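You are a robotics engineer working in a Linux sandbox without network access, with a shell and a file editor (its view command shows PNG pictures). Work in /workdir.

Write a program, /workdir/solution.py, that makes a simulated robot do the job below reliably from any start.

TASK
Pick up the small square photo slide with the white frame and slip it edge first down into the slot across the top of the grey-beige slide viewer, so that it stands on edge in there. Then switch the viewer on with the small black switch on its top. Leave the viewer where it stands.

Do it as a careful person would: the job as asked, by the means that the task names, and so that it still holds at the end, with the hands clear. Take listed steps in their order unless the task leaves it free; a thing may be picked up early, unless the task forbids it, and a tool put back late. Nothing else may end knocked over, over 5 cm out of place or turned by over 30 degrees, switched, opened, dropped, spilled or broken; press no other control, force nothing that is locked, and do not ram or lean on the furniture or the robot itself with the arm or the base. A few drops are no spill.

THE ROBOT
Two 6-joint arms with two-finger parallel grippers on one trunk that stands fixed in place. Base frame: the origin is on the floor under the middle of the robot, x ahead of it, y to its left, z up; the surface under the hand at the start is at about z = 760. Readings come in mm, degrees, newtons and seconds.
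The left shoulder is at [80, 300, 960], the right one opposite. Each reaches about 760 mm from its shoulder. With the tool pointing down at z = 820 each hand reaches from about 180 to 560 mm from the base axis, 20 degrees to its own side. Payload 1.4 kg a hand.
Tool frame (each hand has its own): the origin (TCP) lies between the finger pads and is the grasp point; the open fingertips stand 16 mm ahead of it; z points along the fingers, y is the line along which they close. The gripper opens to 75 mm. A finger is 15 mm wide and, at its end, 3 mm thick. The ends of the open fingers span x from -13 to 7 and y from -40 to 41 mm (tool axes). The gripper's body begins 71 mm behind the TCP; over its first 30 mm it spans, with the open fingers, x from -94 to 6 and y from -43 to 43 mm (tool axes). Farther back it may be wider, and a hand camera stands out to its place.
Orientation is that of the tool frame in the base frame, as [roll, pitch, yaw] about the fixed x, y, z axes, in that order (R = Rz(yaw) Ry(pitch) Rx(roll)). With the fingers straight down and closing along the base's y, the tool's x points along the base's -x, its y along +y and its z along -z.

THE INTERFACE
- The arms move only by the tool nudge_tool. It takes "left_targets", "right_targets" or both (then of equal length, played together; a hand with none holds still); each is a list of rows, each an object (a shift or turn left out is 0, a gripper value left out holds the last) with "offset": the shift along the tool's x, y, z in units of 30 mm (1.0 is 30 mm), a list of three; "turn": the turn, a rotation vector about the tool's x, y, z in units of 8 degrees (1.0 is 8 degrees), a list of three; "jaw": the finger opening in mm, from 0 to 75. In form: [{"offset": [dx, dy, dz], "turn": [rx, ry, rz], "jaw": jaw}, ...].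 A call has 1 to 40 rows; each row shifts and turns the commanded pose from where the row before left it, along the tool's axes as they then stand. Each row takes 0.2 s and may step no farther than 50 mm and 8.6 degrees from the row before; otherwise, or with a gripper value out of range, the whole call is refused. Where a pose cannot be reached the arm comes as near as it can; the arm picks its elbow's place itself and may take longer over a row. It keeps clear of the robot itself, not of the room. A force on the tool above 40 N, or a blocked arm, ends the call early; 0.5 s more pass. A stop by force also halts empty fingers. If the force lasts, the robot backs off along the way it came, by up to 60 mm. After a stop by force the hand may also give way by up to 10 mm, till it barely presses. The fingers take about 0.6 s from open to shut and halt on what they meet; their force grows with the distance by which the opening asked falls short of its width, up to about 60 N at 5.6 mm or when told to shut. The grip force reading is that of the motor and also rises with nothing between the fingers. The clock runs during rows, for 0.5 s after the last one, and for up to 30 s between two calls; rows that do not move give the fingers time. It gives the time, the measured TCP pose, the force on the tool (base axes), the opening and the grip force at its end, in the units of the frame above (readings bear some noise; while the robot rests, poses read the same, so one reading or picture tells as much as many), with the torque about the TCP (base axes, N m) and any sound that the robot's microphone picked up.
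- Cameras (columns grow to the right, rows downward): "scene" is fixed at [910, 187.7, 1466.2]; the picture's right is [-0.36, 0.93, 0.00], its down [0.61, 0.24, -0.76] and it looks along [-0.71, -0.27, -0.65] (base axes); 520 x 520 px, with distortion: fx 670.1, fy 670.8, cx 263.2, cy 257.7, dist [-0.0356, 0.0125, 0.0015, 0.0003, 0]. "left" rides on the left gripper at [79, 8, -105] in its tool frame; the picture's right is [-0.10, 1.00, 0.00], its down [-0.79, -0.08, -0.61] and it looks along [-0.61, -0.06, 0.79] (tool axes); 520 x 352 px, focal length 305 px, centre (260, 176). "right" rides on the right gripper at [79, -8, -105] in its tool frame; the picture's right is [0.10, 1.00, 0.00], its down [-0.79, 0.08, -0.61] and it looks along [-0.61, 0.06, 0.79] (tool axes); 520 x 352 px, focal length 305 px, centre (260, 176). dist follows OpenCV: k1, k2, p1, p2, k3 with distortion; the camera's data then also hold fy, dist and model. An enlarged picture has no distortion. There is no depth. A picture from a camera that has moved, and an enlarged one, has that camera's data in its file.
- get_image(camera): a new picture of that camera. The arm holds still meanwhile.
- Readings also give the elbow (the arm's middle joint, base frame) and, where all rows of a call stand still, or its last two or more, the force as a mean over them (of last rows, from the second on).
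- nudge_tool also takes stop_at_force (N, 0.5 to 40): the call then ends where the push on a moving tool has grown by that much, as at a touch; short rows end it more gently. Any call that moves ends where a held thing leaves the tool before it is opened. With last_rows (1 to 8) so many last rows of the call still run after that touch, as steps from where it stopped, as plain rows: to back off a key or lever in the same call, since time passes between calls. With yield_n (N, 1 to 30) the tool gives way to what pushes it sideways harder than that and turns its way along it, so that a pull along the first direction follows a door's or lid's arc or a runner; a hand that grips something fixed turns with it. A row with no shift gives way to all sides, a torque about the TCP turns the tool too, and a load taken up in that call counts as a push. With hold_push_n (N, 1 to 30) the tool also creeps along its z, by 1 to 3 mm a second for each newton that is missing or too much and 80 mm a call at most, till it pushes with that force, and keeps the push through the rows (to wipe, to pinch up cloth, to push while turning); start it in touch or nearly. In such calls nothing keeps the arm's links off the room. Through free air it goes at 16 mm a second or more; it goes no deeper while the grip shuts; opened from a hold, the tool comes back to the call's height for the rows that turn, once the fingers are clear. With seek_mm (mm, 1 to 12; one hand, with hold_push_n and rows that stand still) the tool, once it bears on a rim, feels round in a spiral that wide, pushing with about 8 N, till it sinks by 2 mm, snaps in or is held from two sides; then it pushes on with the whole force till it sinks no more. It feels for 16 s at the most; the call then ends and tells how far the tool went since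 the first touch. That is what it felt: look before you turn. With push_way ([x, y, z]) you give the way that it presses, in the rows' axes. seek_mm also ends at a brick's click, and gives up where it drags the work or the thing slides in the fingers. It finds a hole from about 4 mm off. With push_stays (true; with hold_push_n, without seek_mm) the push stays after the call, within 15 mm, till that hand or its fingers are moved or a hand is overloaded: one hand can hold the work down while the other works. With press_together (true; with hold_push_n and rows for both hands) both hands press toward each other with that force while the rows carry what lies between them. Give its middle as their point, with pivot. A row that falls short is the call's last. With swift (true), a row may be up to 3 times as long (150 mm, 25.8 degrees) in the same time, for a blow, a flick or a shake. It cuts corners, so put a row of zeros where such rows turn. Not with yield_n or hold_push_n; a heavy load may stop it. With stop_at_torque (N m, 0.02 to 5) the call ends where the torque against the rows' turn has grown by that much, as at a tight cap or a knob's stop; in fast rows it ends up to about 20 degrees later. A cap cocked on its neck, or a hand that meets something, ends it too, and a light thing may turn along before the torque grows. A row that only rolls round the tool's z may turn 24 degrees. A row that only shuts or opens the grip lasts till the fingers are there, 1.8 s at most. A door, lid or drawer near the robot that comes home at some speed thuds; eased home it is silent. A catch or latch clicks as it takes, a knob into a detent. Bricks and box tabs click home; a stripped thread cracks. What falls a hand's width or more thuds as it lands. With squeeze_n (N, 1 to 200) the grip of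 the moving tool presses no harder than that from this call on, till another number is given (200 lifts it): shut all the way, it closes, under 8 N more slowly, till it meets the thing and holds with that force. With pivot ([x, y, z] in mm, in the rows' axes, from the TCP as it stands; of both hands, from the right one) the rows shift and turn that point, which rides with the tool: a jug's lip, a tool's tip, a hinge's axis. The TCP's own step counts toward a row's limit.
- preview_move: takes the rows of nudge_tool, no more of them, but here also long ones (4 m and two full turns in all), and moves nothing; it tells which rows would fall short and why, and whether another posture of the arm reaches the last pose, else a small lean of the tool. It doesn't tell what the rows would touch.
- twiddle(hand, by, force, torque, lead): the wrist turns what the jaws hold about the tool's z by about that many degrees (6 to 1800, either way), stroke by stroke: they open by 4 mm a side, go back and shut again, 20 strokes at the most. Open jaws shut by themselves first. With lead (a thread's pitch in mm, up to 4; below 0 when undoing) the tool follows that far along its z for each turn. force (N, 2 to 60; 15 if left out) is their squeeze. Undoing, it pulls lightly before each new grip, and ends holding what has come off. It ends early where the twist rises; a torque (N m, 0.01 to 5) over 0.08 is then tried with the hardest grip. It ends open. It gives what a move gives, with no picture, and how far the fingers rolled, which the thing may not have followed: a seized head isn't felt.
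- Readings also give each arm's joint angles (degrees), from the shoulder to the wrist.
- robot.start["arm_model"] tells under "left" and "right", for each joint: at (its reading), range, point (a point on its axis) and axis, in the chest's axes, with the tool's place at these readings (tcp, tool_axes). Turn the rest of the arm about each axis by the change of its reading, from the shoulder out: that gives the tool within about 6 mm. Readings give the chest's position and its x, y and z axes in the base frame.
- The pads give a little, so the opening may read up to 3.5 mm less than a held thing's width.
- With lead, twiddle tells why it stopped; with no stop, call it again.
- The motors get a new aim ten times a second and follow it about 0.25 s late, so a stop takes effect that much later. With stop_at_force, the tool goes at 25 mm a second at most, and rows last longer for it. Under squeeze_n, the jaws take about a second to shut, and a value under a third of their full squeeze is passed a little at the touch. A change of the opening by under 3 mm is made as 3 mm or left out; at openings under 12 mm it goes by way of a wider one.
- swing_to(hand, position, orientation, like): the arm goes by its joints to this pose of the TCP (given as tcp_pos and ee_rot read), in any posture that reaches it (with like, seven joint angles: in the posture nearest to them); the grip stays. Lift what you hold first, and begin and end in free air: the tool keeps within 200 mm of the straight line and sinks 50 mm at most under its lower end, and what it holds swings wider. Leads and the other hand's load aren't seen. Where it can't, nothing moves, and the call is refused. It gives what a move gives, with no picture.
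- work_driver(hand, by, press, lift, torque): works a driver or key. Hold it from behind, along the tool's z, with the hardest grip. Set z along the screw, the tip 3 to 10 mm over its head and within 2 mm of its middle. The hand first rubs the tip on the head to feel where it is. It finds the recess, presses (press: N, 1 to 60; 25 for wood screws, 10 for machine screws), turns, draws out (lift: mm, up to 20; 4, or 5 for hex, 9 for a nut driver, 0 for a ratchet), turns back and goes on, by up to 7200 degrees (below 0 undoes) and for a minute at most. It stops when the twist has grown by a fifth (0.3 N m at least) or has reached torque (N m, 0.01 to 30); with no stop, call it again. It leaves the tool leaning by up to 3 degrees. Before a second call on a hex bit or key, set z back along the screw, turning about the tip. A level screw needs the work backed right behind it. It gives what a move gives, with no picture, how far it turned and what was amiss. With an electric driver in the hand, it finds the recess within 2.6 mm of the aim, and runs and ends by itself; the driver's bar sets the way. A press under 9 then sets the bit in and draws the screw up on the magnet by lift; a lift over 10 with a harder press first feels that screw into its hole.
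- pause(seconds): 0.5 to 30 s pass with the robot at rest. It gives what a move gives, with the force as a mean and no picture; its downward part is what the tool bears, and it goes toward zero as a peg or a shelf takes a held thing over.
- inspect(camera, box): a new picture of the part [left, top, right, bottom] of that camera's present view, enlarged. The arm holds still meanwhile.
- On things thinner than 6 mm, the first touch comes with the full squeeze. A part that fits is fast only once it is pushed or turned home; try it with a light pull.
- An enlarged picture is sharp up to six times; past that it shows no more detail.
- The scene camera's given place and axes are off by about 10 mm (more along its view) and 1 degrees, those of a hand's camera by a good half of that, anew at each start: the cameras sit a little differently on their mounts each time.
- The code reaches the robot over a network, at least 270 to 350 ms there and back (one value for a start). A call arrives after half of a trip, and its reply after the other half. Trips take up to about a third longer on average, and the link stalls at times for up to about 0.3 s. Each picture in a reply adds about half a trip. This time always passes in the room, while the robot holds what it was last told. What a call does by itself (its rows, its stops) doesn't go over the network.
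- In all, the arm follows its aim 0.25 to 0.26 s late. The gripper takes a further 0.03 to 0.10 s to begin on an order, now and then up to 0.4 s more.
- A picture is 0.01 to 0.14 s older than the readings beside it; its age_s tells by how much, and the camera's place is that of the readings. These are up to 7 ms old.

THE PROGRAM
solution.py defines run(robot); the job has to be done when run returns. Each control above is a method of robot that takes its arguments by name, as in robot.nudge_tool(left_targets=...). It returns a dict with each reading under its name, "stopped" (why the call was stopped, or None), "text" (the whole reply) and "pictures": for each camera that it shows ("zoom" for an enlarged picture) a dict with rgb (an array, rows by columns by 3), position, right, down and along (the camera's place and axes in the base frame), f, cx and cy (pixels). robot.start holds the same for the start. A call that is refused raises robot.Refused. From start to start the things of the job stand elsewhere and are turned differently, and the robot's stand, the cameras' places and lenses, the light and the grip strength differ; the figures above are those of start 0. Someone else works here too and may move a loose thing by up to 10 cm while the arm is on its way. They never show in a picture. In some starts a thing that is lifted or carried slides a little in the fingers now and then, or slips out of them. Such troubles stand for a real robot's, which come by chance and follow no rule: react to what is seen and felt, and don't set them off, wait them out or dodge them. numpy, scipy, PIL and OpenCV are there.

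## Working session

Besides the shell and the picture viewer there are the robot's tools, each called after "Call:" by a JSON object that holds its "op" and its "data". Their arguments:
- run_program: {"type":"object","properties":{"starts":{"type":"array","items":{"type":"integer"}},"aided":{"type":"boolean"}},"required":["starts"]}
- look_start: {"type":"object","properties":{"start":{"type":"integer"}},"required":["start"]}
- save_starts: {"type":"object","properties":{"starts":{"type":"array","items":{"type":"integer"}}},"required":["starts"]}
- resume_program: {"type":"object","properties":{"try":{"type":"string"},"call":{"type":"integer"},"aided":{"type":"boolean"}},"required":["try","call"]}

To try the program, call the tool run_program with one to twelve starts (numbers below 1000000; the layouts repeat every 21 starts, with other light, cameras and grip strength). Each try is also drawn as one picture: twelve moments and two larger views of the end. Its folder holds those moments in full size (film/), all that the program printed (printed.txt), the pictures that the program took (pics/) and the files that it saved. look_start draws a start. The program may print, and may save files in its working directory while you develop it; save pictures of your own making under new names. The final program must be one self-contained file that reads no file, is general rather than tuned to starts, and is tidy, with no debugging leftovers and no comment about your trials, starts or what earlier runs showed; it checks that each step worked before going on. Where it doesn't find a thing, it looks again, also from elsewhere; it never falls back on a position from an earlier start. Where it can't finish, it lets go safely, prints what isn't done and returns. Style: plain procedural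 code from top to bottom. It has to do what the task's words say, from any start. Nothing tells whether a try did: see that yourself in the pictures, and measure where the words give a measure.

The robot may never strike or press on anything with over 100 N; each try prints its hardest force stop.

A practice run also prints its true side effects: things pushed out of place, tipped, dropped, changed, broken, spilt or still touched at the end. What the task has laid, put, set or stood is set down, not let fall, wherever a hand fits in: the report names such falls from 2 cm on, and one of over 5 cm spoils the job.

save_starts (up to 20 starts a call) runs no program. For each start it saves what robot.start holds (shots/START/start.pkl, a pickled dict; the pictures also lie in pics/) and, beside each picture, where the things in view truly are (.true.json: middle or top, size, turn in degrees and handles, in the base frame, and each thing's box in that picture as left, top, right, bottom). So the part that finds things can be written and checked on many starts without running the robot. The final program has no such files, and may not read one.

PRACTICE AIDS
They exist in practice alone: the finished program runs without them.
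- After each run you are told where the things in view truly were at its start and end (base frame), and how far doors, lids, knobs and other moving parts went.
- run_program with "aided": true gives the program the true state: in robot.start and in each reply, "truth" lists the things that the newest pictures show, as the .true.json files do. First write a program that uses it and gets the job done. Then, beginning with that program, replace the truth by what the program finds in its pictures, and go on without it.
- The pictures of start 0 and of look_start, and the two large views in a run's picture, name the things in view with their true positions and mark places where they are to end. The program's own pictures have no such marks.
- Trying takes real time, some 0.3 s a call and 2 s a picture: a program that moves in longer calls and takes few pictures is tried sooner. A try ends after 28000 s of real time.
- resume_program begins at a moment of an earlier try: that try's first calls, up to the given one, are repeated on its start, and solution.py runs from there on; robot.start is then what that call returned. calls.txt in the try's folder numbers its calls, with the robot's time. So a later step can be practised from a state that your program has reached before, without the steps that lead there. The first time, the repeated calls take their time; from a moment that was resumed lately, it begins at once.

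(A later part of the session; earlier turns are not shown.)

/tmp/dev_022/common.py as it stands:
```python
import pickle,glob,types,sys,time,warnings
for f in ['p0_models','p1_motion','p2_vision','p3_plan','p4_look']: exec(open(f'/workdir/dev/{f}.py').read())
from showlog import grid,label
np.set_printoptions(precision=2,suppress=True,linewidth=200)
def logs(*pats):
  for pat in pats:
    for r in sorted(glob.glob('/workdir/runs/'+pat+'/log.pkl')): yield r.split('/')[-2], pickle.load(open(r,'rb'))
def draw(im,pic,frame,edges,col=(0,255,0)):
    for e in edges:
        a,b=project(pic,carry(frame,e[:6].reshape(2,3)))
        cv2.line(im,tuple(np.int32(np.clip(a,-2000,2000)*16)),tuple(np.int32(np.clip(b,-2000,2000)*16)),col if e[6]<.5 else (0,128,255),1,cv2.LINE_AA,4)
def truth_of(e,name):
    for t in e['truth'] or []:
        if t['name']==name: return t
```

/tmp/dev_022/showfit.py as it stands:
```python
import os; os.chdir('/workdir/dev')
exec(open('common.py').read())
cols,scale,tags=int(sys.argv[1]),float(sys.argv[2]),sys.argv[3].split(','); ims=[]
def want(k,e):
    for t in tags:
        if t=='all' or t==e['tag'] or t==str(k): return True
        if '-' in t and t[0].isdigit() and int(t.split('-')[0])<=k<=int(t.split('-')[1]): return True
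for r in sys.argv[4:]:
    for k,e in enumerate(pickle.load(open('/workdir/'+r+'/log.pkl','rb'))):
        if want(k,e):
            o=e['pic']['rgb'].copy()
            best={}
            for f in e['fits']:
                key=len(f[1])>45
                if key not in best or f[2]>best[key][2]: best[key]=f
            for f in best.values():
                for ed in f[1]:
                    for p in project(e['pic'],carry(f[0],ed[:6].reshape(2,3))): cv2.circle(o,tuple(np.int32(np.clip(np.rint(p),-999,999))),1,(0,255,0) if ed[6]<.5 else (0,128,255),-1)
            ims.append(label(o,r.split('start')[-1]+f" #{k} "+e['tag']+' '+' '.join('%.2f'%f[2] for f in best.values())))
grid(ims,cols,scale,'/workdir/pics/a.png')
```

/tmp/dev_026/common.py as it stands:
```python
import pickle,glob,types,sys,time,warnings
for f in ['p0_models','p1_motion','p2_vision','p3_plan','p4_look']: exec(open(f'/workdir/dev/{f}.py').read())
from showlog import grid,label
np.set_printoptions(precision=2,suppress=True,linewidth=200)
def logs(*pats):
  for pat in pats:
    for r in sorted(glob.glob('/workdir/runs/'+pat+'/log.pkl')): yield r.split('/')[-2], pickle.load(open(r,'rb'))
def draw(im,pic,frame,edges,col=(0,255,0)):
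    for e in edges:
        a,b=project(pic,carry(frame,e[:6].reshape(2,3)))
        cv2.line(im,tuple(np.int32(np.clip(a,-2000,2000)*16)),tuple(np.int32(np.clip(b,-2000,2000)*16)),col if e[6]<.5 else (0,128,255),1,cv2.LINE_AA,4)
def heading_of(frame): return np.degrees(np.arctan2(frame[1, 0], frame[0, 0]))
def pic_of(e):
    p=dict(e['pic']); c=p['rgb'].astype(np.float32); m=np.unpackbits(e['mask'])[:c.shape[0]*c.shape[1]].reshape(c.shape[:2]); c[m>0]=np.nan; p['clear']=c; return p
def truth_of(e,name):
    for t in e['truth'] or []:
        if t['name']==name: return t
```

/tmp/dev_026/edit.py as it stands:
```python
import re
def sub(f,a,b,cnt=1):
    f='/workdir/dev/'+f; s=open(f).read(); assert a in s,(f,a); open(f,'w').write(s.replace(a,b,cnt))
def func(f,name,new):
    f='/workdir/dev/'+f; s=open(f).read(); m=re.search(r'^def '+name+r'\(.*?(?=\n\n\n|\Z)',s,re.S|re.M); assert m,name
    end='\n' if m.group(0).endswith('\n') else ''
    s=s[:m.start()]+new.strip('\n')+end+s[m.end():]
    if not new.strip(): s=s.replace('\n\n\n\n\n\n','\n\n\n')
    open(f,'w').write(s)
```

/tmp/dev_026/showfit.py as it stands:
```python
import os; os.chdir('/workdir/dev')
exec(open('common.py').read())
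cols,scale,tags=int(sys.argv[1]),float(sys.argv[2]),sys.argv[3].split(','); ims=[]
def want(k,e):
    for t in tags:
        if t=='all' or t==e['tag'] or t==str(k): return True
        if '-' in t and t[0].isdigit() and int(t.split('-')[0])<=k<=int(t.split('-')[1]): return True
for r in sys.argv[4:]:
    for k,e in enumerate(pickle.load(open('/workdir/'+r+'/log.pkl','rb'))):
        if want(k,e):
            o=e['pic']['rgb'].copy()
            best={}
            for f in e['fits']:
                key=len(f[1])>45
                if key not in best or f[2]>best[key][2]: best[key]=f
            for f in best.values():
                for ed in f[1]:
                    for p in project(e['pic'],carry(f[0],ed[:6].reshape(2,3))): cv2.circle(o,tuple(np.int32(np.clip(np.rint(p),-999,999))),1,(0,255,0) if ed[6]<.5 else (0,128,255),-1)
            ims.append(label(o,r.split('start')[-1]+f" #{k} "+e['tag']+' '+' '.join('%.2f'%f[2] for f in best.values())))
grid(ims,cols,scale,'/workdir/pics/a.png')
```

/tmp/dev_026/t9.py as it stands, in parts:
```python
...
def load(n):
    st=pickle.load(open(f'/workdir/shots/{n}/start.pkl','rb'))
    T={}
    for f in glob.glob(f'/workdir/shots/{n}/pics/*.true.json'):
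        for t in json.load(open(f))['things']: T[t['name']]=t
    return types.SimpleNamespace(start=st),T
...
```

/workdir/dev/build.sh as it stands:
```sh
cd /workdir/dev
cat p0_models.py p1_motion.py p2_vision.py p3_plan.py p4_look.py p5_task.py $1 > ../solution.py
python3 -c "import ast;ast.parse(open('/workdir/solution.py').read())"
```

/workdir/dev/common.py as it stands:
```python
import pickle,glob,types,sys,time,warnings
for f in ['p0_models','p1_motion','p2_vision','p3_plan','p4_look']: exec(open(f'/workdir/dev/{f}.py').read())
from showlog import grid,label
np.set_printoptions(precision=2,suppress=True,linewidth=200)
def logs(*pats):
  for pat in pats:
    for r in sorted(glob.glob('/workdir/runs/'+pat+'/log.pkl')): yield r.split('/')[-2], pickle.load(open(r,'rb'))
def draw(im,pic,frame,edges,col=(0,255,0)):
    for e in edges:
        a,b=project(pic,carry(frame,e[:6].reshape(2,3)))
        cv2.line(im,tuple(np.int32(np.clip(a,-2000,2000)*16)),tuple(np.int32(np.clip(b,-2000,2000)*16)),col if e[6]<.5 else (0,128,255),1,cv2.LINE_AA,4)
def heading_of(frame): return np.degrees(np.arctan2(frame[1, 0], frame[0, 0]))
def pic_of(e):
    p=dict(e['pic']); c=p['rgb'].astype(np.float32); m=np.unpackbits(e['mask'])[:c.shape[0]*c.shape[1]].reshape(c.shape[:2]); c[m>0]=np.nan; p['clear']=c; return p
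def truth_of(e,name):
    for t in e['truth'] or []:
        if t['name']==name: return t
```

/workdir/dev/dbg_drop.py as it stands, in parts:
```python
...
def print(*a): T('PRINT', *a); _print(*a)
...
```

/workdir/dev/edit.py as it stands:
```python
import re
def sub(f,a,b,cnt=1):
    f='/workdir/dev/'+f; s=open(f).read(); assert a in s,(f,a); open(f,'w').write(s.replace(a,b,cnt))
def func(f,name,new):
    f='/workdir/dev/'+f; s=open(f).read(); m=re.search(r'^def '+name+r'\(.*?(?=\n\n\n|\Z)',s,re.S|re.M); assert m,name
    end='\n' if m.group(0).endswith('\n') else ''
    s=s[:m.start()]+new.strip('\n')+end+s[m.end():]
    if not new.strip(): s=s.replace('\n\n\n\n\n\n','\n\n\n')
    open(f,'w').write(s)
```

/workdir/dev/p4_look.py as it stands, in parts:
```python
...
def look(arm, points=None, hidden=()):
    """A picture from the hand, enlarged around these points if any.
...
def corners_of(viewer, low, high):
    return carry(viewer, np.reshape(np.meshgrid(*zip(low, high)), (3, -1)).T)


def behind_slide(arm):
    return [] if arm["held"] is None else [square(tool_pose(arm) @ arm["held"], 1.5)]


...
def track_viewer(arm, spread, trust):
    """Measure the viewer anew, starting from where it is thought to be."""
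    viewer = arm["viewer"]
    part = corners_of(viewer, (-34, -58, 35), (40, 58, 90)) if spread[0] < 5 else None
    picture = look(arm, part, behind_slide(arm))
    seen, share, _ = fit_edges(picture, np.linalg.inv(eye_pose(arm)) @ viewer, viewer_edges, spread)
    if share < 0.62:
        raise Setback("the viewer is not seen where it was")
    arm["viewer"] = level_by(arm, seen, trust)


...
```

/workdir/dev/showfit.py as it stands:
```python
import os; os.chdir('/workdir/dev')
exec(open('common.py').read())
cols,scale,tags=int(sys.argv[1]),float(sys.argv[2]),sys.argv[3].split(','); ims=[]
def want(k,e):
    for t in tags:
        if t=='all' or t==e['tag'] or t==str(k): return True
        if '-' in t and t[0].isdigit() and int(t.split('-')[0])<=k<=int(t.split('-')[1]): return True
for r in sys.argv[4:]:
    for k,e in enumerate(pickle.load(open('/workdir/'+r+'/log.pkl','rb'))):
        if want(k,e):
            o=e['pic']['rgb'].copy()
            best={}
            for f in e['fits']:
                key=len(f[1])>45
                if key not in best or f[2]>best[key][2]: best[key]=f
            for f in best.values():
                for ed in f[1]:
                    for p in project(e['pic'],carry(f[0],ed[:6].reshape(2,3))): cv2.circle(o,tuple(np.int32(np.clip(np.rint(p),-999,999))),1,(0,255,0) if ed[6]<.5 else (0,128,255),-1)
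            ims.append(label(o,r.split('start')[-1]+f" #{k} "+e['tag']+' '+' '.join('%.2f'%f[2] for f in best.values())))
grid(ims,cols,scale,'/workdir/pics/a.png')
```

```bash
cd /workdir && grep -rhoE "passed its limit at [0-9]+ N" runs/*/printed.txt runs/*/trace.txt | sort | uniq -c; python3 - <<'EOF'
import glob,re,numpy as np
R=[]
for d in sorted(glob.glob('/workdir/runs/0[23][04569]_*/trace.txt')):
    if '020_' in d: continue
    L=open(d).read().split('\n')
    for i,l in enumerate(L):
        if l.startswith('HEARD') and 'press' in l:
            stop=L[i-1].startswith('STOP'); a=L[i-1-stop]; b=L[i+1]
            g=lambda s:[np.array(x.split(),float) for x in re.findall(r'\[([^\]]*)\]',s)]
            lean=[x for x in L[:i] if x.startswith('press')][-1].split()[-1]
            (p0,f0),(p1,f1)=g(a),g(b); R.append((round(f0[2],1),round(p0[2]-p1[2],1),round(p0[0]),int(lean),'STOP' if stop else ''))
print(len(R)); print(' '.join('%s/%s/%s/%s%s'%r for r in sorted(R)))
EOF
cd dev && python3 showfit.py 3 0.8 13 15 17 runs/030_start92
```

```text
      9 passed its limit at 40 N
43
-1.4/5.8/39/-17 -0.3/5.6/39/-17 1.0/4.2/39/-17 1.9/6.0/38/-17 2.4/3.4/39/-32 2.7/3.5/39/-22 3.2/3.5/39/-17 3.5/2.6/38/-22 4.2/2.6/38/-17 4.2/3.2/38/-22 4.2/3.3/40/-22 4.3/-0.4/38/-22STOP 4.7/3.2/39/-32 4.7/3.7/39/-17 4.7/3.7/39/-17 5.0/3.1/38/-17 5.0/3.8/40/-22 5.1/3.5/40/-17 5.3/3.3/40/-17 5.5/2.3/39/-17 5.5/3.5/38/-17 5.6/3.3/39/-17 5.8/3.6/40/-32 6.2/3.5/37/-17 6.5/3.7/38/-22 6.6/3.5/38/-17 6.9/3.1/38/-17 6.9/3.2/39/-22 7.1/3.5/38/-17 7.1/3.6/38/-22 7.8/-0.1/38/-17STOP 8.2/2.6/40/-17 8.2/3.4/38/-17 8.3/3.4/38/-32 8.4/3.1/38/-17 9.1/3.7/39/-17 9.8/2.6/40/-17 10.5/-1.6/37/-17STOP 10.8/2.5/39/-22 11.2/2.8/39/-32 11.9/3.3/37/-22 14.8/2.5/39/-17 17.4/2.2/39/-17Traceback (most recent call last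):
  File "/workdir/dev/showfit.py", line 9, in <module>
    for k,e in enumerate(pickle.load(open('/workdir/'+r+'/log.pkl','rb'))):
                                     ~~~~^^^^^^^^^^^^^^^^^^^^^^^^^^^^^^^
FileNotFoundError: [Errno 2] No such file or directory: '/workdir/15/log.pkl'
```

View /workdir/pics/a.png

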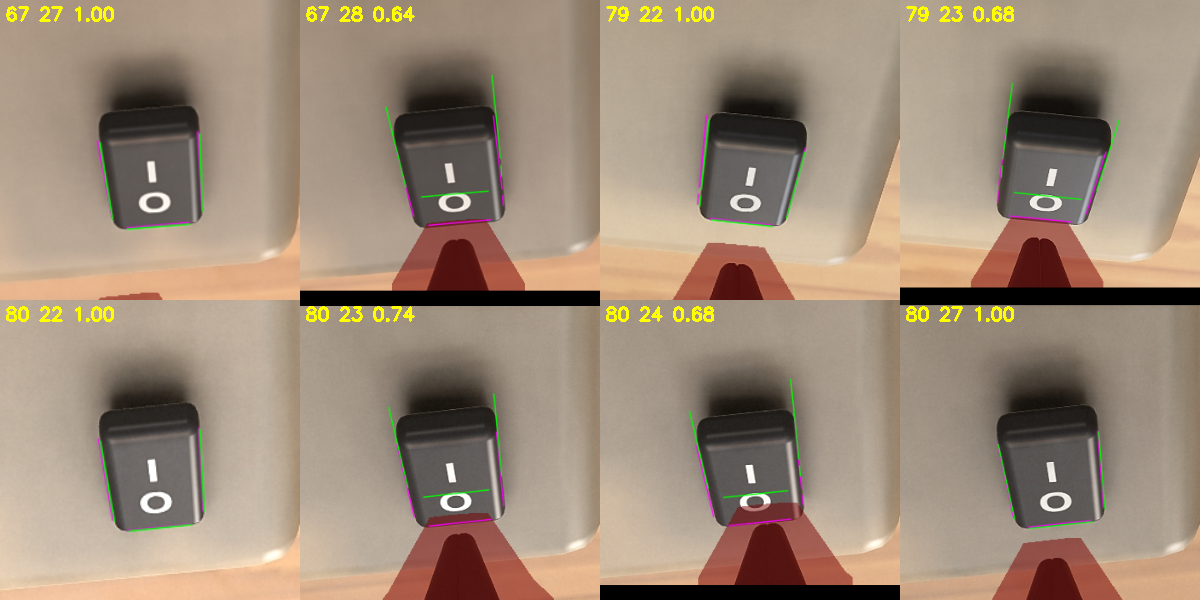

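```bash
cd /workdir/dev && python3 showfit.py 3 0.8 15-17 runs/030_start92; python3 - <<'EOF'
import glob,re,numpy as np
a=[];b=[]
for d in sorted(glob.glob('/workdir/runs/0[23][04569]_*/trace.txt')):
    L=open(d).read().split('\n')
    for i,l in enumerate(L[:-1]):
        if 'enter_slot.track_viewer' in l:
            m=re.match(r'\s+\[([\d.]+)\].*edge \[([^\]]*)\]',L[i+1])
            if m: (a if float(m.group(2).split()[2])>48 else b).append(float(m.group(1)))
print(np.sort(a)[:12],len(a)); print(np.sort(b)[:12],len(b))
EOF
grep -A22 "not seen where" ../runs/030_start92/trace.txt | grep -E "^#|GRIP" | cut -c1-130 | head -5
```

```text
[0.74 0.76 0.76 0.78 0.78 0.78 0.79 0.8  0.8  0.8  0.8  0.81] 126
[0.66 0.68 0.69 0.69 0.69 0.69 0.71 0.71 0.72 0.72 0.74 0.74] 46
#18 recover.lay_down.check_hold t 67.1 tcp [ 399.9 -184.7  820.8] jaw 49.0 S [389.0, -169.0, 805.0] 6 V [444.0, 20.0, 802.0]
#19 survey t 84.1 tcp [329.7  14.1 929.7] jaw 75.1 S [388.0, -169.0, 761.0] 0 V [444.0, 20.0, 802.0]
GRIP ('right', 125, 30) at [ 382.9 -170.7]
#20 pick t 88.7 tcp [ 394.  -185.5  883. ] jaw 67.0 S [388.0, -169.0, 761.0] 0 V [444.0, 20.0, 802.0]
#21 pick t 91.6 tcp [ 394.9 -184.7  808.5] jaw 67.0 S [388.0, -169.0, 761.0] 0 V [444.0, 20.0, 802.0]
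```

View /workdir/pics/a.png

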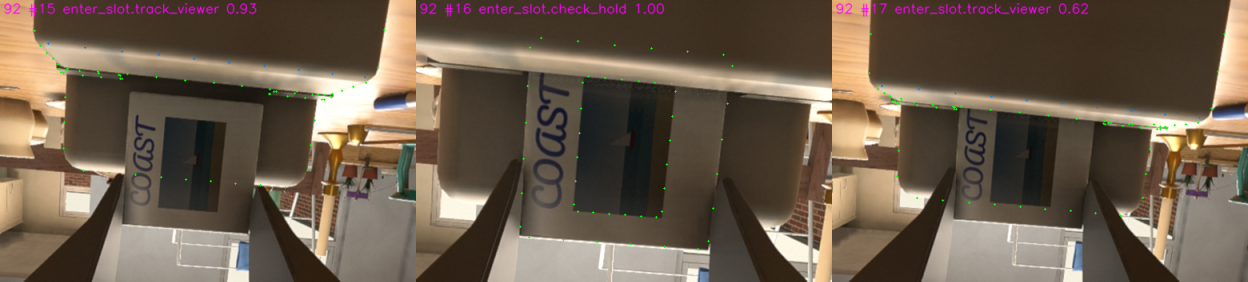

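```bash
cd /workdir && python3 - <<'EOF'
exec(open('/workdir/dev/edit.py').read())
sub('p4_look.py','''    viewer = arm["viewer"]
    part = corners_of(viewer, (-34, -58, 35), (40, 58, 90)) if spread[0] < 5 else None
    picture = look(arm, part, behind_slide(arm))
''','''    viewer, close = arm["viewer"], spread[0] < 5
    picture = look(arm, corners_of(viewer, (-34, -58, 35), (40, 58, 90)) if close else None, behind_slide(arm))
''')
sub('p4_look.py','if share < 0.62:','if share < (0.45 if close else 0.62):')
EOF
for s in 91 89 97; do echo == $s; grep -E "EDGE" runs/030_start$s/trace.txt; done; grep -A1 "enter_slot.check_hold" runs/030_start91/trace.txt | grep -v "^--" | sed -e 's/ t .*S /S /' | cut -c1-120; python3 - <<'EOF'
import pickle,numpy as np
np.set_printoptions(precision=1,suppress=True,linewidth=200)
M,model=pickle.load(open('/workdir/runs/030_start91/moves.pkl','rb'))
for i,m in enumerate(M):
    if m[1] in('enter_slot','seat'): print(i,m[1],m[2],m[3]-m[2],m[4])
EOF
```

```text
== 91
      EDGE est -4.6 1.2 56.7 true -0.9 1.0 57.0
      EDGE est -0.8 -0.1 54.0 true 2.7 0.0 54.0
      EDGE est -0.8 -1.1 53.1 true 1.7 -1.0 53.0
      EDGE est 0.2 -0.7 53.6 true 2.7 0.0 53.0
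      EDGE est -1.1 -2.6 39.4 true 1.2 -1.0 40.0
== 89
      EDGE est -5.0 1.7 57.9 true -3.6 1.0 57.0
      EDGE est 0.7 1.4 53.5 true 1.8 1.0 53.0
      EDGE est 1.2 -2.2 52.0 true 1.4 -2.0 52.0
      EDGE est 1.2 -1.3 53.4 true 1.8 -1.0 53.0
      EDGE est 1.8 1.8 56.3 true 1.8 2.0 56.0
      EDGE est 0.2 1.5 54.4 true 1.8 1.0 54.0
      EDGE est -0.8 1.4 53.4 true 0.4 1.0 53.0
      EDGE est 0.9 -0.5 52.3 true 2.4 -1.0 52.0
      EDGE est 1.8 -1.5 40.3 true 1.8 -2.0 40.0
== 97
      EDGE est -5.0 2.9 56.8 true -4.5 3.0 57.0
      EDGE est 1.6 -1.3 52.9 true 1.5 -1.0 53.0
      EDGE est 0.5 1.2 54.2 true 0.5 2.0 54.0
      EDGE est -0.2 1.2 52.9 true -0.5 1.0 53.0
      EDGE est 0.3 1.3 43.7 true 0.5 2.0 44.0
#25 enter_slot.check_holdS [517.0, 21.0, 842.0] 96 V [543.0, 20.0, 802.0]
      [0.41, 1.0] held change [-0.  -0.   0.  -0.   0.   0.1] raw [-1.9 -0.3  0. ]
#27 enter_slot.check_holdS [522.0, 20.0, 839.0] 95 V [544.0, 20.0, 802.0]
      [0.41, 1.0] held change [ 0. -0.  0.  0.  0. -0.] raw [-1.7 -0.1 -0.3]
#29 enter_slot.check_holdS [522.0, 19.0, 838.0] 95 V [545.0, 20.0, 802.0]
      [0.41, 1.0] held change [ 0.  0. -0.  0. -0. -0.] raw [-1.6 -0.1 -0.7]
#31 enter_slot.check_holdS [525.0, 20.0, 838.0] 95 V [547.0, 20.0, 802.0]
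      [0.41, 1.0] held change [ 0.  0. -0. -0. -0. -0.] raw [-1.2  0.1 -1.8]
#33 enter_slot.check_holdS [524.0, 19.0, 825.0] 94 V [547.0, 20.0, 802.0]
      [0.42, 1.0] held change [ 0.1  0.   0.  -0.   0.   0. ] raw [-0.4 -0.1 -4. ]
47 enter_slot [ 44.9  39.2  99.8 -11.6 128.7  26.4] [ 0.4 -0.7  0.2  0.   0.5  0.5] [0.3 1.2 1.4]
48 enter_slot [ 44.9  39.5  99.4 -11.4 128.7  26.4] [ 0.4 -0.5  0.6  0.   0.5  0.6] [-2.8 -2.1  0.8]
49 enter_slot [ 44.3  40.3  99.  -12.6 128.3  25.8] [ 0.4 -0.8  0.8  0.   0.3  0.1] [-2.1  0.3  1.7]
50 enter_slot [ 44.3  40.5  99.  -12.6 128.8  26.1] [ 0.4 -0.8  0.9 -0.  -0.2 -0.1] [-1.8 -1.1  1.7]
51 enter_slot [ 44.4  40.8  98.7 -12.8 129.6  26.5] [ 0.4 -0.9  1.1  0.1 -0.6 -0. ] [-5.2 -6.7  1.9]
52 enter_slot [ 44.6  41.1  98.1 -12.6 130.1  26.8] [ 0.2 -0.8  1.2 -0.2 -0.6 -0.3] [-3.5 -4.2  0.2]
53 enter_slot [ 44.7  40.8  98.1 -12.4 130.   26.9] [ 0.2 -0.5  1.  -0.4 -0.4 -0.3] [ 0.5  0.1 -0.5]
54 enter_slot [ 44.6  40.6  98.3 -12.3 129.8  27. ] [ 0.3 -0.2  0.8 -0.6 -0.3 -0.5] [-0.1 -0.7  0.8]
55 enter_slot [ 44.6  40.3  98.4 -12.1 129.6  27.1] [ 0.3 -0.   0.6 -0.7 -0.1 -0.5] [ 1.7  2.1 -0.1]
56 enter_slot [ 44.9  43.   98.  -13.4 130.4  27.7] [ 0.1 -0.8  1.1 -0.5 -0.4 -0.2] [-5.3 -7.5  1.9]
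57 seat [ 45.1  45.2  98.7 -15.7 130.5  27.8] [-0.  -0.7  0.7 -0.1 -0.2 -0.3] [-1.5 -2.8  2.9]
58 seat [ 45.1  45.2  98.7 -15.7 130.5  27.8] [-0.  -0.7  0.7 -0.3 -0.2 -0. ] [-1.2 -1.   1.8]
59 seat [ 47.   37.8 101.6 -11.3 132.   29.4] [-0.   0.6  0.2 -1.1 -0.2 -0.5] [ 3.3  2.  -1.5]
60 seat [ 47.   35.5 100.1  -7.8 132.   29.4] [ 0.   0.9  0.9 -0.5 -0.1  0.2] [-0.1 -0.4 -2.9]
```

```bash
cd /workdir && cat dev/build.sh && sh dev/build.sh && wc -l solution.py && sed -n 1,420p solution.py
```

```text
cd /workdir/dev
cat p0_models.py p1_motion.py p2_vision.py p3_plan.py p4_look.py p5_task.py $1 > ../solution.py
python3 -c "import ast;ast.parse(open('/workdir/solution.py').read())"
1209 solution.py
import cv2
import numpy as np
from scipy.spatial.transform import Rotation

UP = np.array([0.0, 0.0, 1.0])
TABLE = 760.0
DEAD_BAND = np.array([0.18, 0.52, 0.22, 0.0, 0.35, 0.0])
MARGIN_SHARE = np.array([1.0, 1.0, 4.0, 1.0, 1.0, 1.0])
STIFFNESS = np.array([80.0, 80.0, 80.0, 10.0, 10.0, 10.0])

SLIDE, THICK, OUTLINE = 50.0, 3.0, 1.0
WINDOWS = [(34.0, 23.0), (23.0, 34.0)]
STANDING = np.array([(0.0, 0.0, -1.0), (0.0, -1.0, 0.0), (-1.0, 0.0, 0.0)])

FLOOR, MOUTH = 22.0, 50.0
BLOCKS = [((3.5, -50, 0), (78.5, 50, 85.5), 7.5),
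          ((-33.5, -50, 0), (-3.5, 50, MOUTH), 3.5),
          ((-3.5, 28, FLOOR), (3.5, 50, MOUTH), 0.0),
          ((-3.5, -50, FLOOR), (3.5, -28, MOUTH), 0.0)]
ROCKER, PRESS, RING = np.array([(47.5, 25, 85), (39, 25, 93), (52, 25, 92)])
ROCKER_BOX, ROCKER_TILT = ((-12, -7.5, 0), (12, 7.5, 6.5), 1.5), 12.0

FINGER = [(16, -9, 3), (-2, -18, 8), (-32, -46, 21), (-52, -72, 28), (-62, -94, 29), (-71, -94, 29)]
TIP = np.array([5.0, 1.58, 14.0])
HEEL, TOE = np.array([-9.0, 0.0, 16.0]), np.array([6.0, 0.0, 16.0])
HAND_BOXES = [((-98, -48, -101), (8, 48, -71)), ((-75, -32, -250), (-15, 32, -101)),
              ((-15, -28, -130), (96, 28, -88))]
ROLL_AXIS, WRIST_BOX = np.array([-44.0, 0.0, 0.0]), ((-94, -31, -197), (0, 31, -133))

BITE, APPROACH_JAW, SQUEEZE, AIM = 9.0, 66.0, 20.0, 0.5
SLOT_LEANS, OTHER_LEANS = (30, 25), (0, 10, -10, 20, -20, -30)
SWITCH_LEANS = (-17, -22, -27, -32, -38, -45)
VIEWPOINTS = [(330, -15, 930, -8), (330, 150, 930, -5), (380, 75, 920, -5), (270, 40, 930, 0),
              (380, 235, 915, -3), (440, 160, 920, -12), (450, 60, 930, -20), (290, 270, 930, 0)]


class Setback(Exception):
    """A step did not work out; the text says what was seen or felt."""


# ---------------------------------------------------------------- poses

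def turn(degrees):
    return Rotation.from_rotvec(degrees, degrees=True).as_matrix()


def turn_of(matrix):
    return Rotation.from_matrix(matrix[:3, :3]).as_rotvec(degrees=True)


def pose(place=(0, 0, 0), axes=np.eye(3)):
    result = np.eye(4)
    result[:3, :3], result[:3, 3] = axes, place
    return result


def carry(frame, points):
    return np.asarray(points, float) @ frame[:3, :3].T + frame[:3, 3]


def shifted(frame, by):
    return pose(by) @ frame


def gap(start, goal):
    """Shift (mm) and turn (degrees) from one pose to another, in base axes."""
    return np.r_[goal[:3, 3] - start[:3, 3], turn_of(goal[:3, :3] @ start[:3, :3].T)]


def stepped(start, step):
    return pose(start[:3, 3] + step[:3], turn(step[3:]) @ start[:3, :3])


def unit(vectors):
    return vectors / np.maximum(np.linalg.norm(vectors, axis=-1, keepdims=True), 1e-9)


def leaning(heading, lean):
    """Tool axes with the camera's side toward the heading and the fingers leaning that way."""
    return turn([0, 0, heading]) @ turn([0, -lean, 0]) @ np.diag([1.0, -1.0, -1.0])


def levelling(up):
    """The least turn that makes this direction vertical."""
    axis = np.cross(up, UP)
    return turn(unit(axis) * np.degrees(np.arctan2(np.linalg.norm(axis), up[2])))


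# ---------------------------------------------------------------- arms

def make_arm(robot, hand):
    model = robot.start["arm_model"][hand]
    used = np.linalg.norm(model["axis"], axis=1) > 0.5
    chest = pose(robot.start["chest position"], np.array(robot.start["chest axes"]).T)
    arm = {"robot": robot, "hand": hand, "side": 1 if hand == "left" else -1,
           "home": np.array(model["at"])[used], "range": np.array(model["range"])[used],
           "points": carry(chest, model["point"])[used],
           "axes": unit(np.array(model["axis"])[used] @ chest[:3, :3].T),
           "tool": chest @ pose(model["tcp"], turn(turn_of(np.array(model["tool_axes"]).T))),
           "tilt": np.eye(3), "usual_tilt": np.eye(3), "way": np.zeros(6),
           "held": None, "viewer": None, "parked": False}
    arm["joints"] = arm["aim"] = arm["home"]
    take_readings(arm, robot.start)
    arm["aim"] = arm["joints"]
    arm["lens"] = robot.start["pictures"][hand]
    arm["eye"] = np.linalg.inv(arm["read"]) @ camera_pose(arm["lens"])
    return arm


def forward(arm, joints):
    """Tool pose at these joint angles, and its change per degree of each joint."""
    chain, points, axes = np.eye(4), [], []
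    turns = turn(arm["axes"] * (joints - arm["home"])[:, None])
    for point, axis, rotation in zip(arm["points"], arm["axes"], turns):
        points.append(carry(chain, point))
        axes.append(chain[:3, :3] @ axis)
        chain = chain @ pose(point - rotation @ point, rotation)
    tool = chain @ arm["tool"]
    return tool, np.c_[np.radians(np.cross(axes, tool[:3, 3] - points)), axes].T


def solve(arm, goal, joints, margin=2.0):
    """Joint angles for a pose as the motors read it, or None out of reach.

    The elbow keeps a wider margin than the other joints, since a straight arm is hard to steer.
    """
    weight = np.array([1, 1, 1, 4, 4, 4.0])
    low, high = arm["range"][:, 0] + margin * MARGIN_SHARE, arm["range"][:, 1] - margin * MARGIN_SHARE
    for _ in range(30):
        tool, slope = forward(arm, joints)
        miss, slope = gap(tool, goal) * weight, slope * weight[:, None]
        if np.abs(miss).max() < 0.01:
            return joints
        step = np.linalg.solve(slope.T @ slope + 0.01 * np.eye(6), slope.T @ miss)
        joints = np.clip(joints + step / max(1.0, np.abs(step).max() / 20), low, high)
    return None


def take_readings(arm, reply):
    hand = arm["hand"]
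    axes = Rotation.from_euler("xyz", reply[hand + "_ee_rot"], degrees=True).as_matrix()
    arm["read"] = pose(reply[hand + "_tcp_pos"], axes)
    arm["jaw"] = reply[hand + "_grip_width"]
    arm["force"] = np.array(reply[hand + "_contact_force"])
    arm["reply"] = reply
    joints = solve(arm, arm["read"], arm["joints"], margin=-10.0)
    arm["joints"] = arm["joints"] if joints is None else joints


def righted(arm, read):
    """A pose as the motors read it, corrected by the tilt that the camera last measured."""
    return pose(read[:3, 3], arm["tilt"] @ read[:3, :3])


def tool_pose(arm):
    return righted(arm, arm["read"])


def eye_pose(arm):
    return tool_pose(arm) @ arm["eye"]


def joints_for(arm, goal, near=None, margin=2.0):
    as_read = pose(goal[:3, 3], arm["tilt"].T @ goal[:3, :3])
    return solve(arm, as_read, arm["joints"] if near is None else near, margin)


def play(arm, aims, jaw=None, **options):
    """Send a list of joint aims as rows."""
    last, rows, arm["parked"] = forward(arm, arm["aim"])[0], [], False
    for aim in aims:
        goal = forward(arm, aim)[0]
        whole, start = gap(last, goal), last
        count = int(max(np.linalg.norm(whole[:3]) / 45, np.linalg.norm(whole[3:]) / 8.3)) + 1
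        for part in range(1, count + 1):
            here = stepped(start, whole * part / count)
            step = np.linalg.inv(last) @ here
            rows.append({"offset": (step[:3, 3] / 30).tolist(), "turn": (turn_of(step) / 8).tolist()})
            last = here
    if jaw is not None:
        rows[0]["jaw"] = float(jaw)
    for first in range(0, len(rows), 40):
        reply = arm["robot"].nudge_tool(**{arm["hand"] + "_targets": rows[first:first + 40]}, **options)
        take_readings(arm, reply)
        if reply["stopped"] or "out of reach" in reply["text"]:
            arm["aim"], arm["way"] = arm["joints"], np.zeros(6)
            raise Setback(reply["stopped"] or "the arm fell short of a pose")
    arm["aim"] = aims[-1]


def push(arm, force, shift):
    """Add a force (N) and a shift (mm) at the fingertips; each joint's spring is led by its share of the force."""
    tool, slope = forward(arm, arm["joints"])
    lever = np.degrees(slope[:3].T) + np.cross(slope[3:].T, tool[:3, :3] @ TOE)
    lead = np.degrees(lever @ arm["tilt"].T @ force / 1000 / STIFFNESS)
    lead += np.linalg.lstsq(slope, np.r_[shift, 0, 0, 0], rcond=None)[0]
    play(arm, [arm["aim"] + lead / 2, arm["aim"] + lead])


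def ease_off(arm, aim):
    """Take back a push by returning to the joint aims from before it."""
    play(arm, list(np.linspace(arm["aim"], aim, 5)[1:]))


def set_jaw(arm, jaw, **options):
    play(arm, [arm["aim"]] * 5, jaw, **options)


def follow(arm, path, jaw=None, gain=1.0):
    """Go through a list of joint angles, leading each joint by its friction's dead band."""
    start = arm["joints"]
    base = arm["aim"] - DEAD_BAND * arm["way"]
    aims, last = [], start
    for joints in path:
        way = np.clip((joints - last) * len(path) / 0.4, -1, 1)
        arm["way"] = arm["way"] + np.abs(way) * (np.sign(way) - arm["way"])
        aims.append(base + gain * (joints - start) + DEAD_BAND * arm["way"])
        last = joints
    low, high = arm["range"][:, 0] + 0.5, arm["range"][:, 1] - 0.5
    play(arm, [np.clip(aim, low, high) for aim in aims], jaw)


def glide(arm, goal, pace=10.0, gain=1.0):
    """Go straight to a pose, pace mm a row."""
    start, path = tool_pose(arm), [arm["joints"]]
    whole = gap(start, goal)
    count = int(max(np.linalg.norm(whole[:3]) / pace, np.linalg.norm(whole[3:]) / 6)) + 1
    for part in range(1, count + 1):
        path.append(joints_for(arm, stepped(start, whole * part / count), path[-1], margin=0.5))
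        if path[-1] is None:
            raise Setback("a pose is out of the arm's reach")
    follow(arm, path[1:], gain=gain)


def settle(arm, goal, pace=10.0, within=1.0):
    """Glide to a pose and correct until the readings agree with it."""
    for attempt in range(4):
        glide(arm, goal, pace, gain=0.6 if attempt else 1.0)
        miss = gap(tool_pose(arm), goal)
        if np.abs(miss[:3]).max() < within and np.abs(miss[3:]).max() < within / 2:
            return


def sweep(start, goal):
    count = int(np.abs(goal - start).max() / 5) + 1
    return [start + (goal - start) * part / count for part in range(1, count + 1)]


def camera_pose(picture):
    axes = np.c_[picture["right"], picture["down"], picture["along"]]
    return pose(picture["position"], turn(turn_of(axes)))


# ---------------------------------------------------------------- shapes

def viewer_distance(points):
    """Distance from the viewer's surface, for points in the viewer's frame."""
    distances = []
    for low, high, radius in BLOCKS:
        out = np.maximum(np.add(low, radius) - points, points - np.subtract(high, radius))
        distances.append(np.linalg.norm(np.maximum(out, 0), axis=-1) + np.minimum(out.max(axis=-1), 0) - radius)
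    return np.min(distances, axis=0)


def box_edges(low, high, radius, eye, piece):
    """Pieces of a rounded box's edges, seen from the eye.

    A piece is its two ends, how vague it is (mm), and 1 if its left side is known to be the brighter.
    """
    low, high, found = np.add(low, radius), np.subtract(high, radius), []
    for along in range(3):
        across = [(along + 1) % 3, (along + 2) % 3]
        for signs in np.array([(1, 1), (1, -1), (-1, 1), (-1, -1)]):
            core = np.where(signs > 0, high[across], low[across])
            sight = eye[across] - core
            if (sight * signs > radius).all():
                normal, vague = unit(signs), radius / 3
            else:
                share = min(radius / np.linalg.norm(sight), 1.0)
                sideways = unit(sight)[::-1] * [-1, 1] * np.sqrt(1 - share ** 2)
                normal, vague = share * unit(sight) + sideways * np.sign(sideways @ signs), radius / 40
                if (normal * signs < 0).any():
                    continue
            marks = np.linspace(low[along] + 0.7, high[along] - 0.7, int((high[along] - low[along]) / piece) + 2)
            points = np.zeros((len(marks), 3))
            points[:, along], points[:, across] = marks, core + radius * normal
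            found += [np.r_[first, second, vague, 0] for first, second in zip(points, points[1:])]
    return found


def viewer_edges(eye):
    edges = np.array([edge for block in BLOCKS for edge in box_edges(*block, eye, 11.0)])
    middles = (edges[:, :3] + edges[:, 3:6]) / 2
    edges[middles[:, 2] < 5, 6] = 1.5
    sight = middles[:, None] + unit(eye - middles)[:, None] * np.geomspace(0.7, 130, 45)[:, None]
    return edges[viewer_distance(sight).min(axis=1) > -0.15]


def rocker_edges(eye):
    """The black rocker's outline, but for its near end, which merges with its shadow."""
    edges = np.array(box_edges(*ROCKER_BOX, eye, 2.5))
    edges = edges[(edges[:, 6] < 0.2) & (edges[:, 0] > ROCKER_BOX[0][0] + ROCKER_BOX[2])]
    edges[:, 7] = np.sign(np.cross(edges[:, :3] - eye, edges[:, 3:6] - eye) @ ([0, 0, 3] - eye))
    return edges


def rectangle_edges(length, width, height, polarity):
    corners = np.array([(1, 1), (-1, 1), (-1, -1), (1, -1), (1, 1)]) * (length / 2, width / 2)
    marks = np.linspace(0.05, 0.95, 6)[:, None]
    sides = [first + marks * (second - first) for first, second in zip(corners, corners[1:])]
    return np.array([np.r_[first, height, second, height, 0.1, polarity]
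                     for side in sides for first, second in zip(side, side[1:])])


def finger_sections(jaw, side):
    """Corners of the finger's cross sections from tip to root, in the tool's frame."""
    return np.array([[(x, side * (jaw / 2 + y), z) for x in (back, 6.5) for y in (0, thick)]
                     for z, back, thick in FINGER])


# ---------------------------------------------------------------- pictures

def project(picture, points):
    """Pixels of points given in the camera's frame."""
    depth = np.maximum(points[..., 2:], 1e-3)
    return points[..., :2] / depth * picture["f"] + [picture["cx"] - 0.5, picture["cy"] - 0.5]


def rays(picture, pixels):
    flat = (np.asarray(pixels, float) - [picture["cx"] - 0.5, picture["cy"] - 0.5]) / picture["f"]
    return np.concatenate([flat, np.ones_like(flat[..., :1])], axis=-1)


def sample(image, pixels):
    """Colours at these pixels; not a number outside the picture."""
    flat = np.clip(pixels, -9, 9999).reshape(-1, pixels.shape[-2], 2).astype(np.float32)
    colours = cv2.remap(image, flat, None, cv2.INTER_LINEAR, borderValue=[np.nan] * 3)
    return colours.reshape(pixels.shape[:-1] + image.shape[2:])


def uncovered(picture, hulls):
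    """The picture's colours, blanked behind these point sets (camera frame)."""
    mask = np.zeros(picture["rgb"].shape[:2], np.uint8)
    for points in hulls:
        cv2.fillConvexPoly(mask, cv2.convexHull(np.int32(np.clip(project(picture, points), -9999, 9999))), 1)
    image = picture["rgb"].astype(np.float32)
    image[cv2.dilate(mask, np.ones((3, 3), np.uint8), iterations=int(picture["f"] / 150)) > 0] = np.nan
    return image


def hand_hulls(eye, jaw):
    sections = [finger_sections(jaw, side) for side in (1, -1)]
    parts = [finger[index:index + 2].reshape(-1, 3) for finger in sections for index in range(len(FINGER) - 1)]
    parts.append([(x, y, z) for x in (-94, 6) for y in (-75, 75) for z in (-68, -90)])
    return [carry(np.linalg.inv(eye), points) for points in parts]


def finger_tips(picture):
    """Pixels of the two fingers' outermost corners, dark against the table."""
    grey = cv2.GaussianBlur(picture["rgb"].max(axis=2).astype(np.float32), (0, 0), 0.8)
    grey = grey[:grey.shape[0] * 3 // 4]
    tips, half = [], grey.shape[1] // 2
    for left in (0, half):
        part = grey[:, left:left + half]
        level = np.percentile(part[-40:], 10), np.percentile(part[:half // 2], 50)
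        for _ in range(2):
            count, labels = cv2.connectedComponents(np.uint8(part < np.mean(level)))
            width = np.bincount(labels[-1], minlength=count)[1:]
            if not width.any():
                return None
            rows, columns = np.nonzero(labels == width.argmax() + 1)
            top = rows < rows.min() + 6
            row, column = rows[top].mean(), columns[top].mean()
            near = part[max(int(row) - 12, 0):int(row) + 24, max(int(column) - 16, 0):int(column) + 16]
            level = np.percentile(near, [5, 70])
        tips.append([column + left, row])
    return np.array(tips)


def eye_from_tips(picture, eye, jaw):
    """The camera's pose on the tool, corrected so that it sees the fingertips where they are."""
    tips = finger_tips(picture)
    if tips is None:
        return None
    first, second = rays(picture, tips) @ eye[:3, :3].T
    normal = unit(np.cross(first, second))
    closing = unit([0, 1, 0] - normal * normal[1])
    righting = turn(np.degrees(np.cross(closing, [0, 1, 0])))
    span = jaw + 2 * TIP[1]
    depths = np.linalg.lstsq(np.c_[-first, second], closing * span, rcond=None)[0]
    place = [TIP[0], -span / 2, TIP[2]] - righting @ first * depths[0]
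    if np.linalg.norm(place - eye[:3, 3]) > 35 or closing[1] < np.cos(np.radians(3)):
        return None
    return pose(place, righting @ eye[:3, :3])


def edge_profiles(picture, frame, edges, reach):
    """For each edge piece, the contrast at each offset across it and its motion per pose step."""
    points = edges[:, None, :3] + (edges[:, None, 3:6] - edges[:, None, :3]) * np.linspace(0, 1, 15)[:, None]
    pixels = project(picture, carry(frame, points))
    normals = unit(pixels[:, -1] - pixels[:, 0])[:, ::-1] * [1, -1]
    offsets = np.arange(-reach - 1, reach + 2)
    colours = sample(picture["clear"], pixels[:, :, None] + normals[:, None, None] * offsets[:, None]).mean(axis=1)
    change = colours[:, 2:] - colours[:, :-2]
    shading = cv2.blur(np.nan_to_num(change), (9, 1), borderType=cv2.BORDER_REPLICATE) * (edges[:, 6:7, None] < 0.5)
    contrast = np.minimum(np.linalg.norm(change, axis=2), 1.4 * np.linalg.norm(change - shading, axis=2))
    contrast = np.where(edges[:, 7:], np.maximum(change @ [0.3, 0.5, 0.9] * edges[:, 7:], 0), contrast)
    moved = [project(picture, carry(frame @ stepped(np.eye(4), step), points[:, 7])) for step in np.eye(6) * 0.1]
    return contrast, np.einsum("pnk,nk->np", moved - pixels[:, 7], normals) * 10


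def fit_edges(picture, guess, edges_for, spread):
    """Fit a thing's pose (camera frame) to the edges in a picture.

    spread is the guess's uncertainty along and about the thing's axes. Gives the pose, the share
    of its visible edges that were found, and the uncertainty that is left.
    """
    frame, spread, random = guess, np.array(spread, float), np.random.default_rng(0)
    scale = picture["f"] / np.linalg.norm(guess[:3, 3])
    for narrowing in (1.0, 0.4, 0.15):
```

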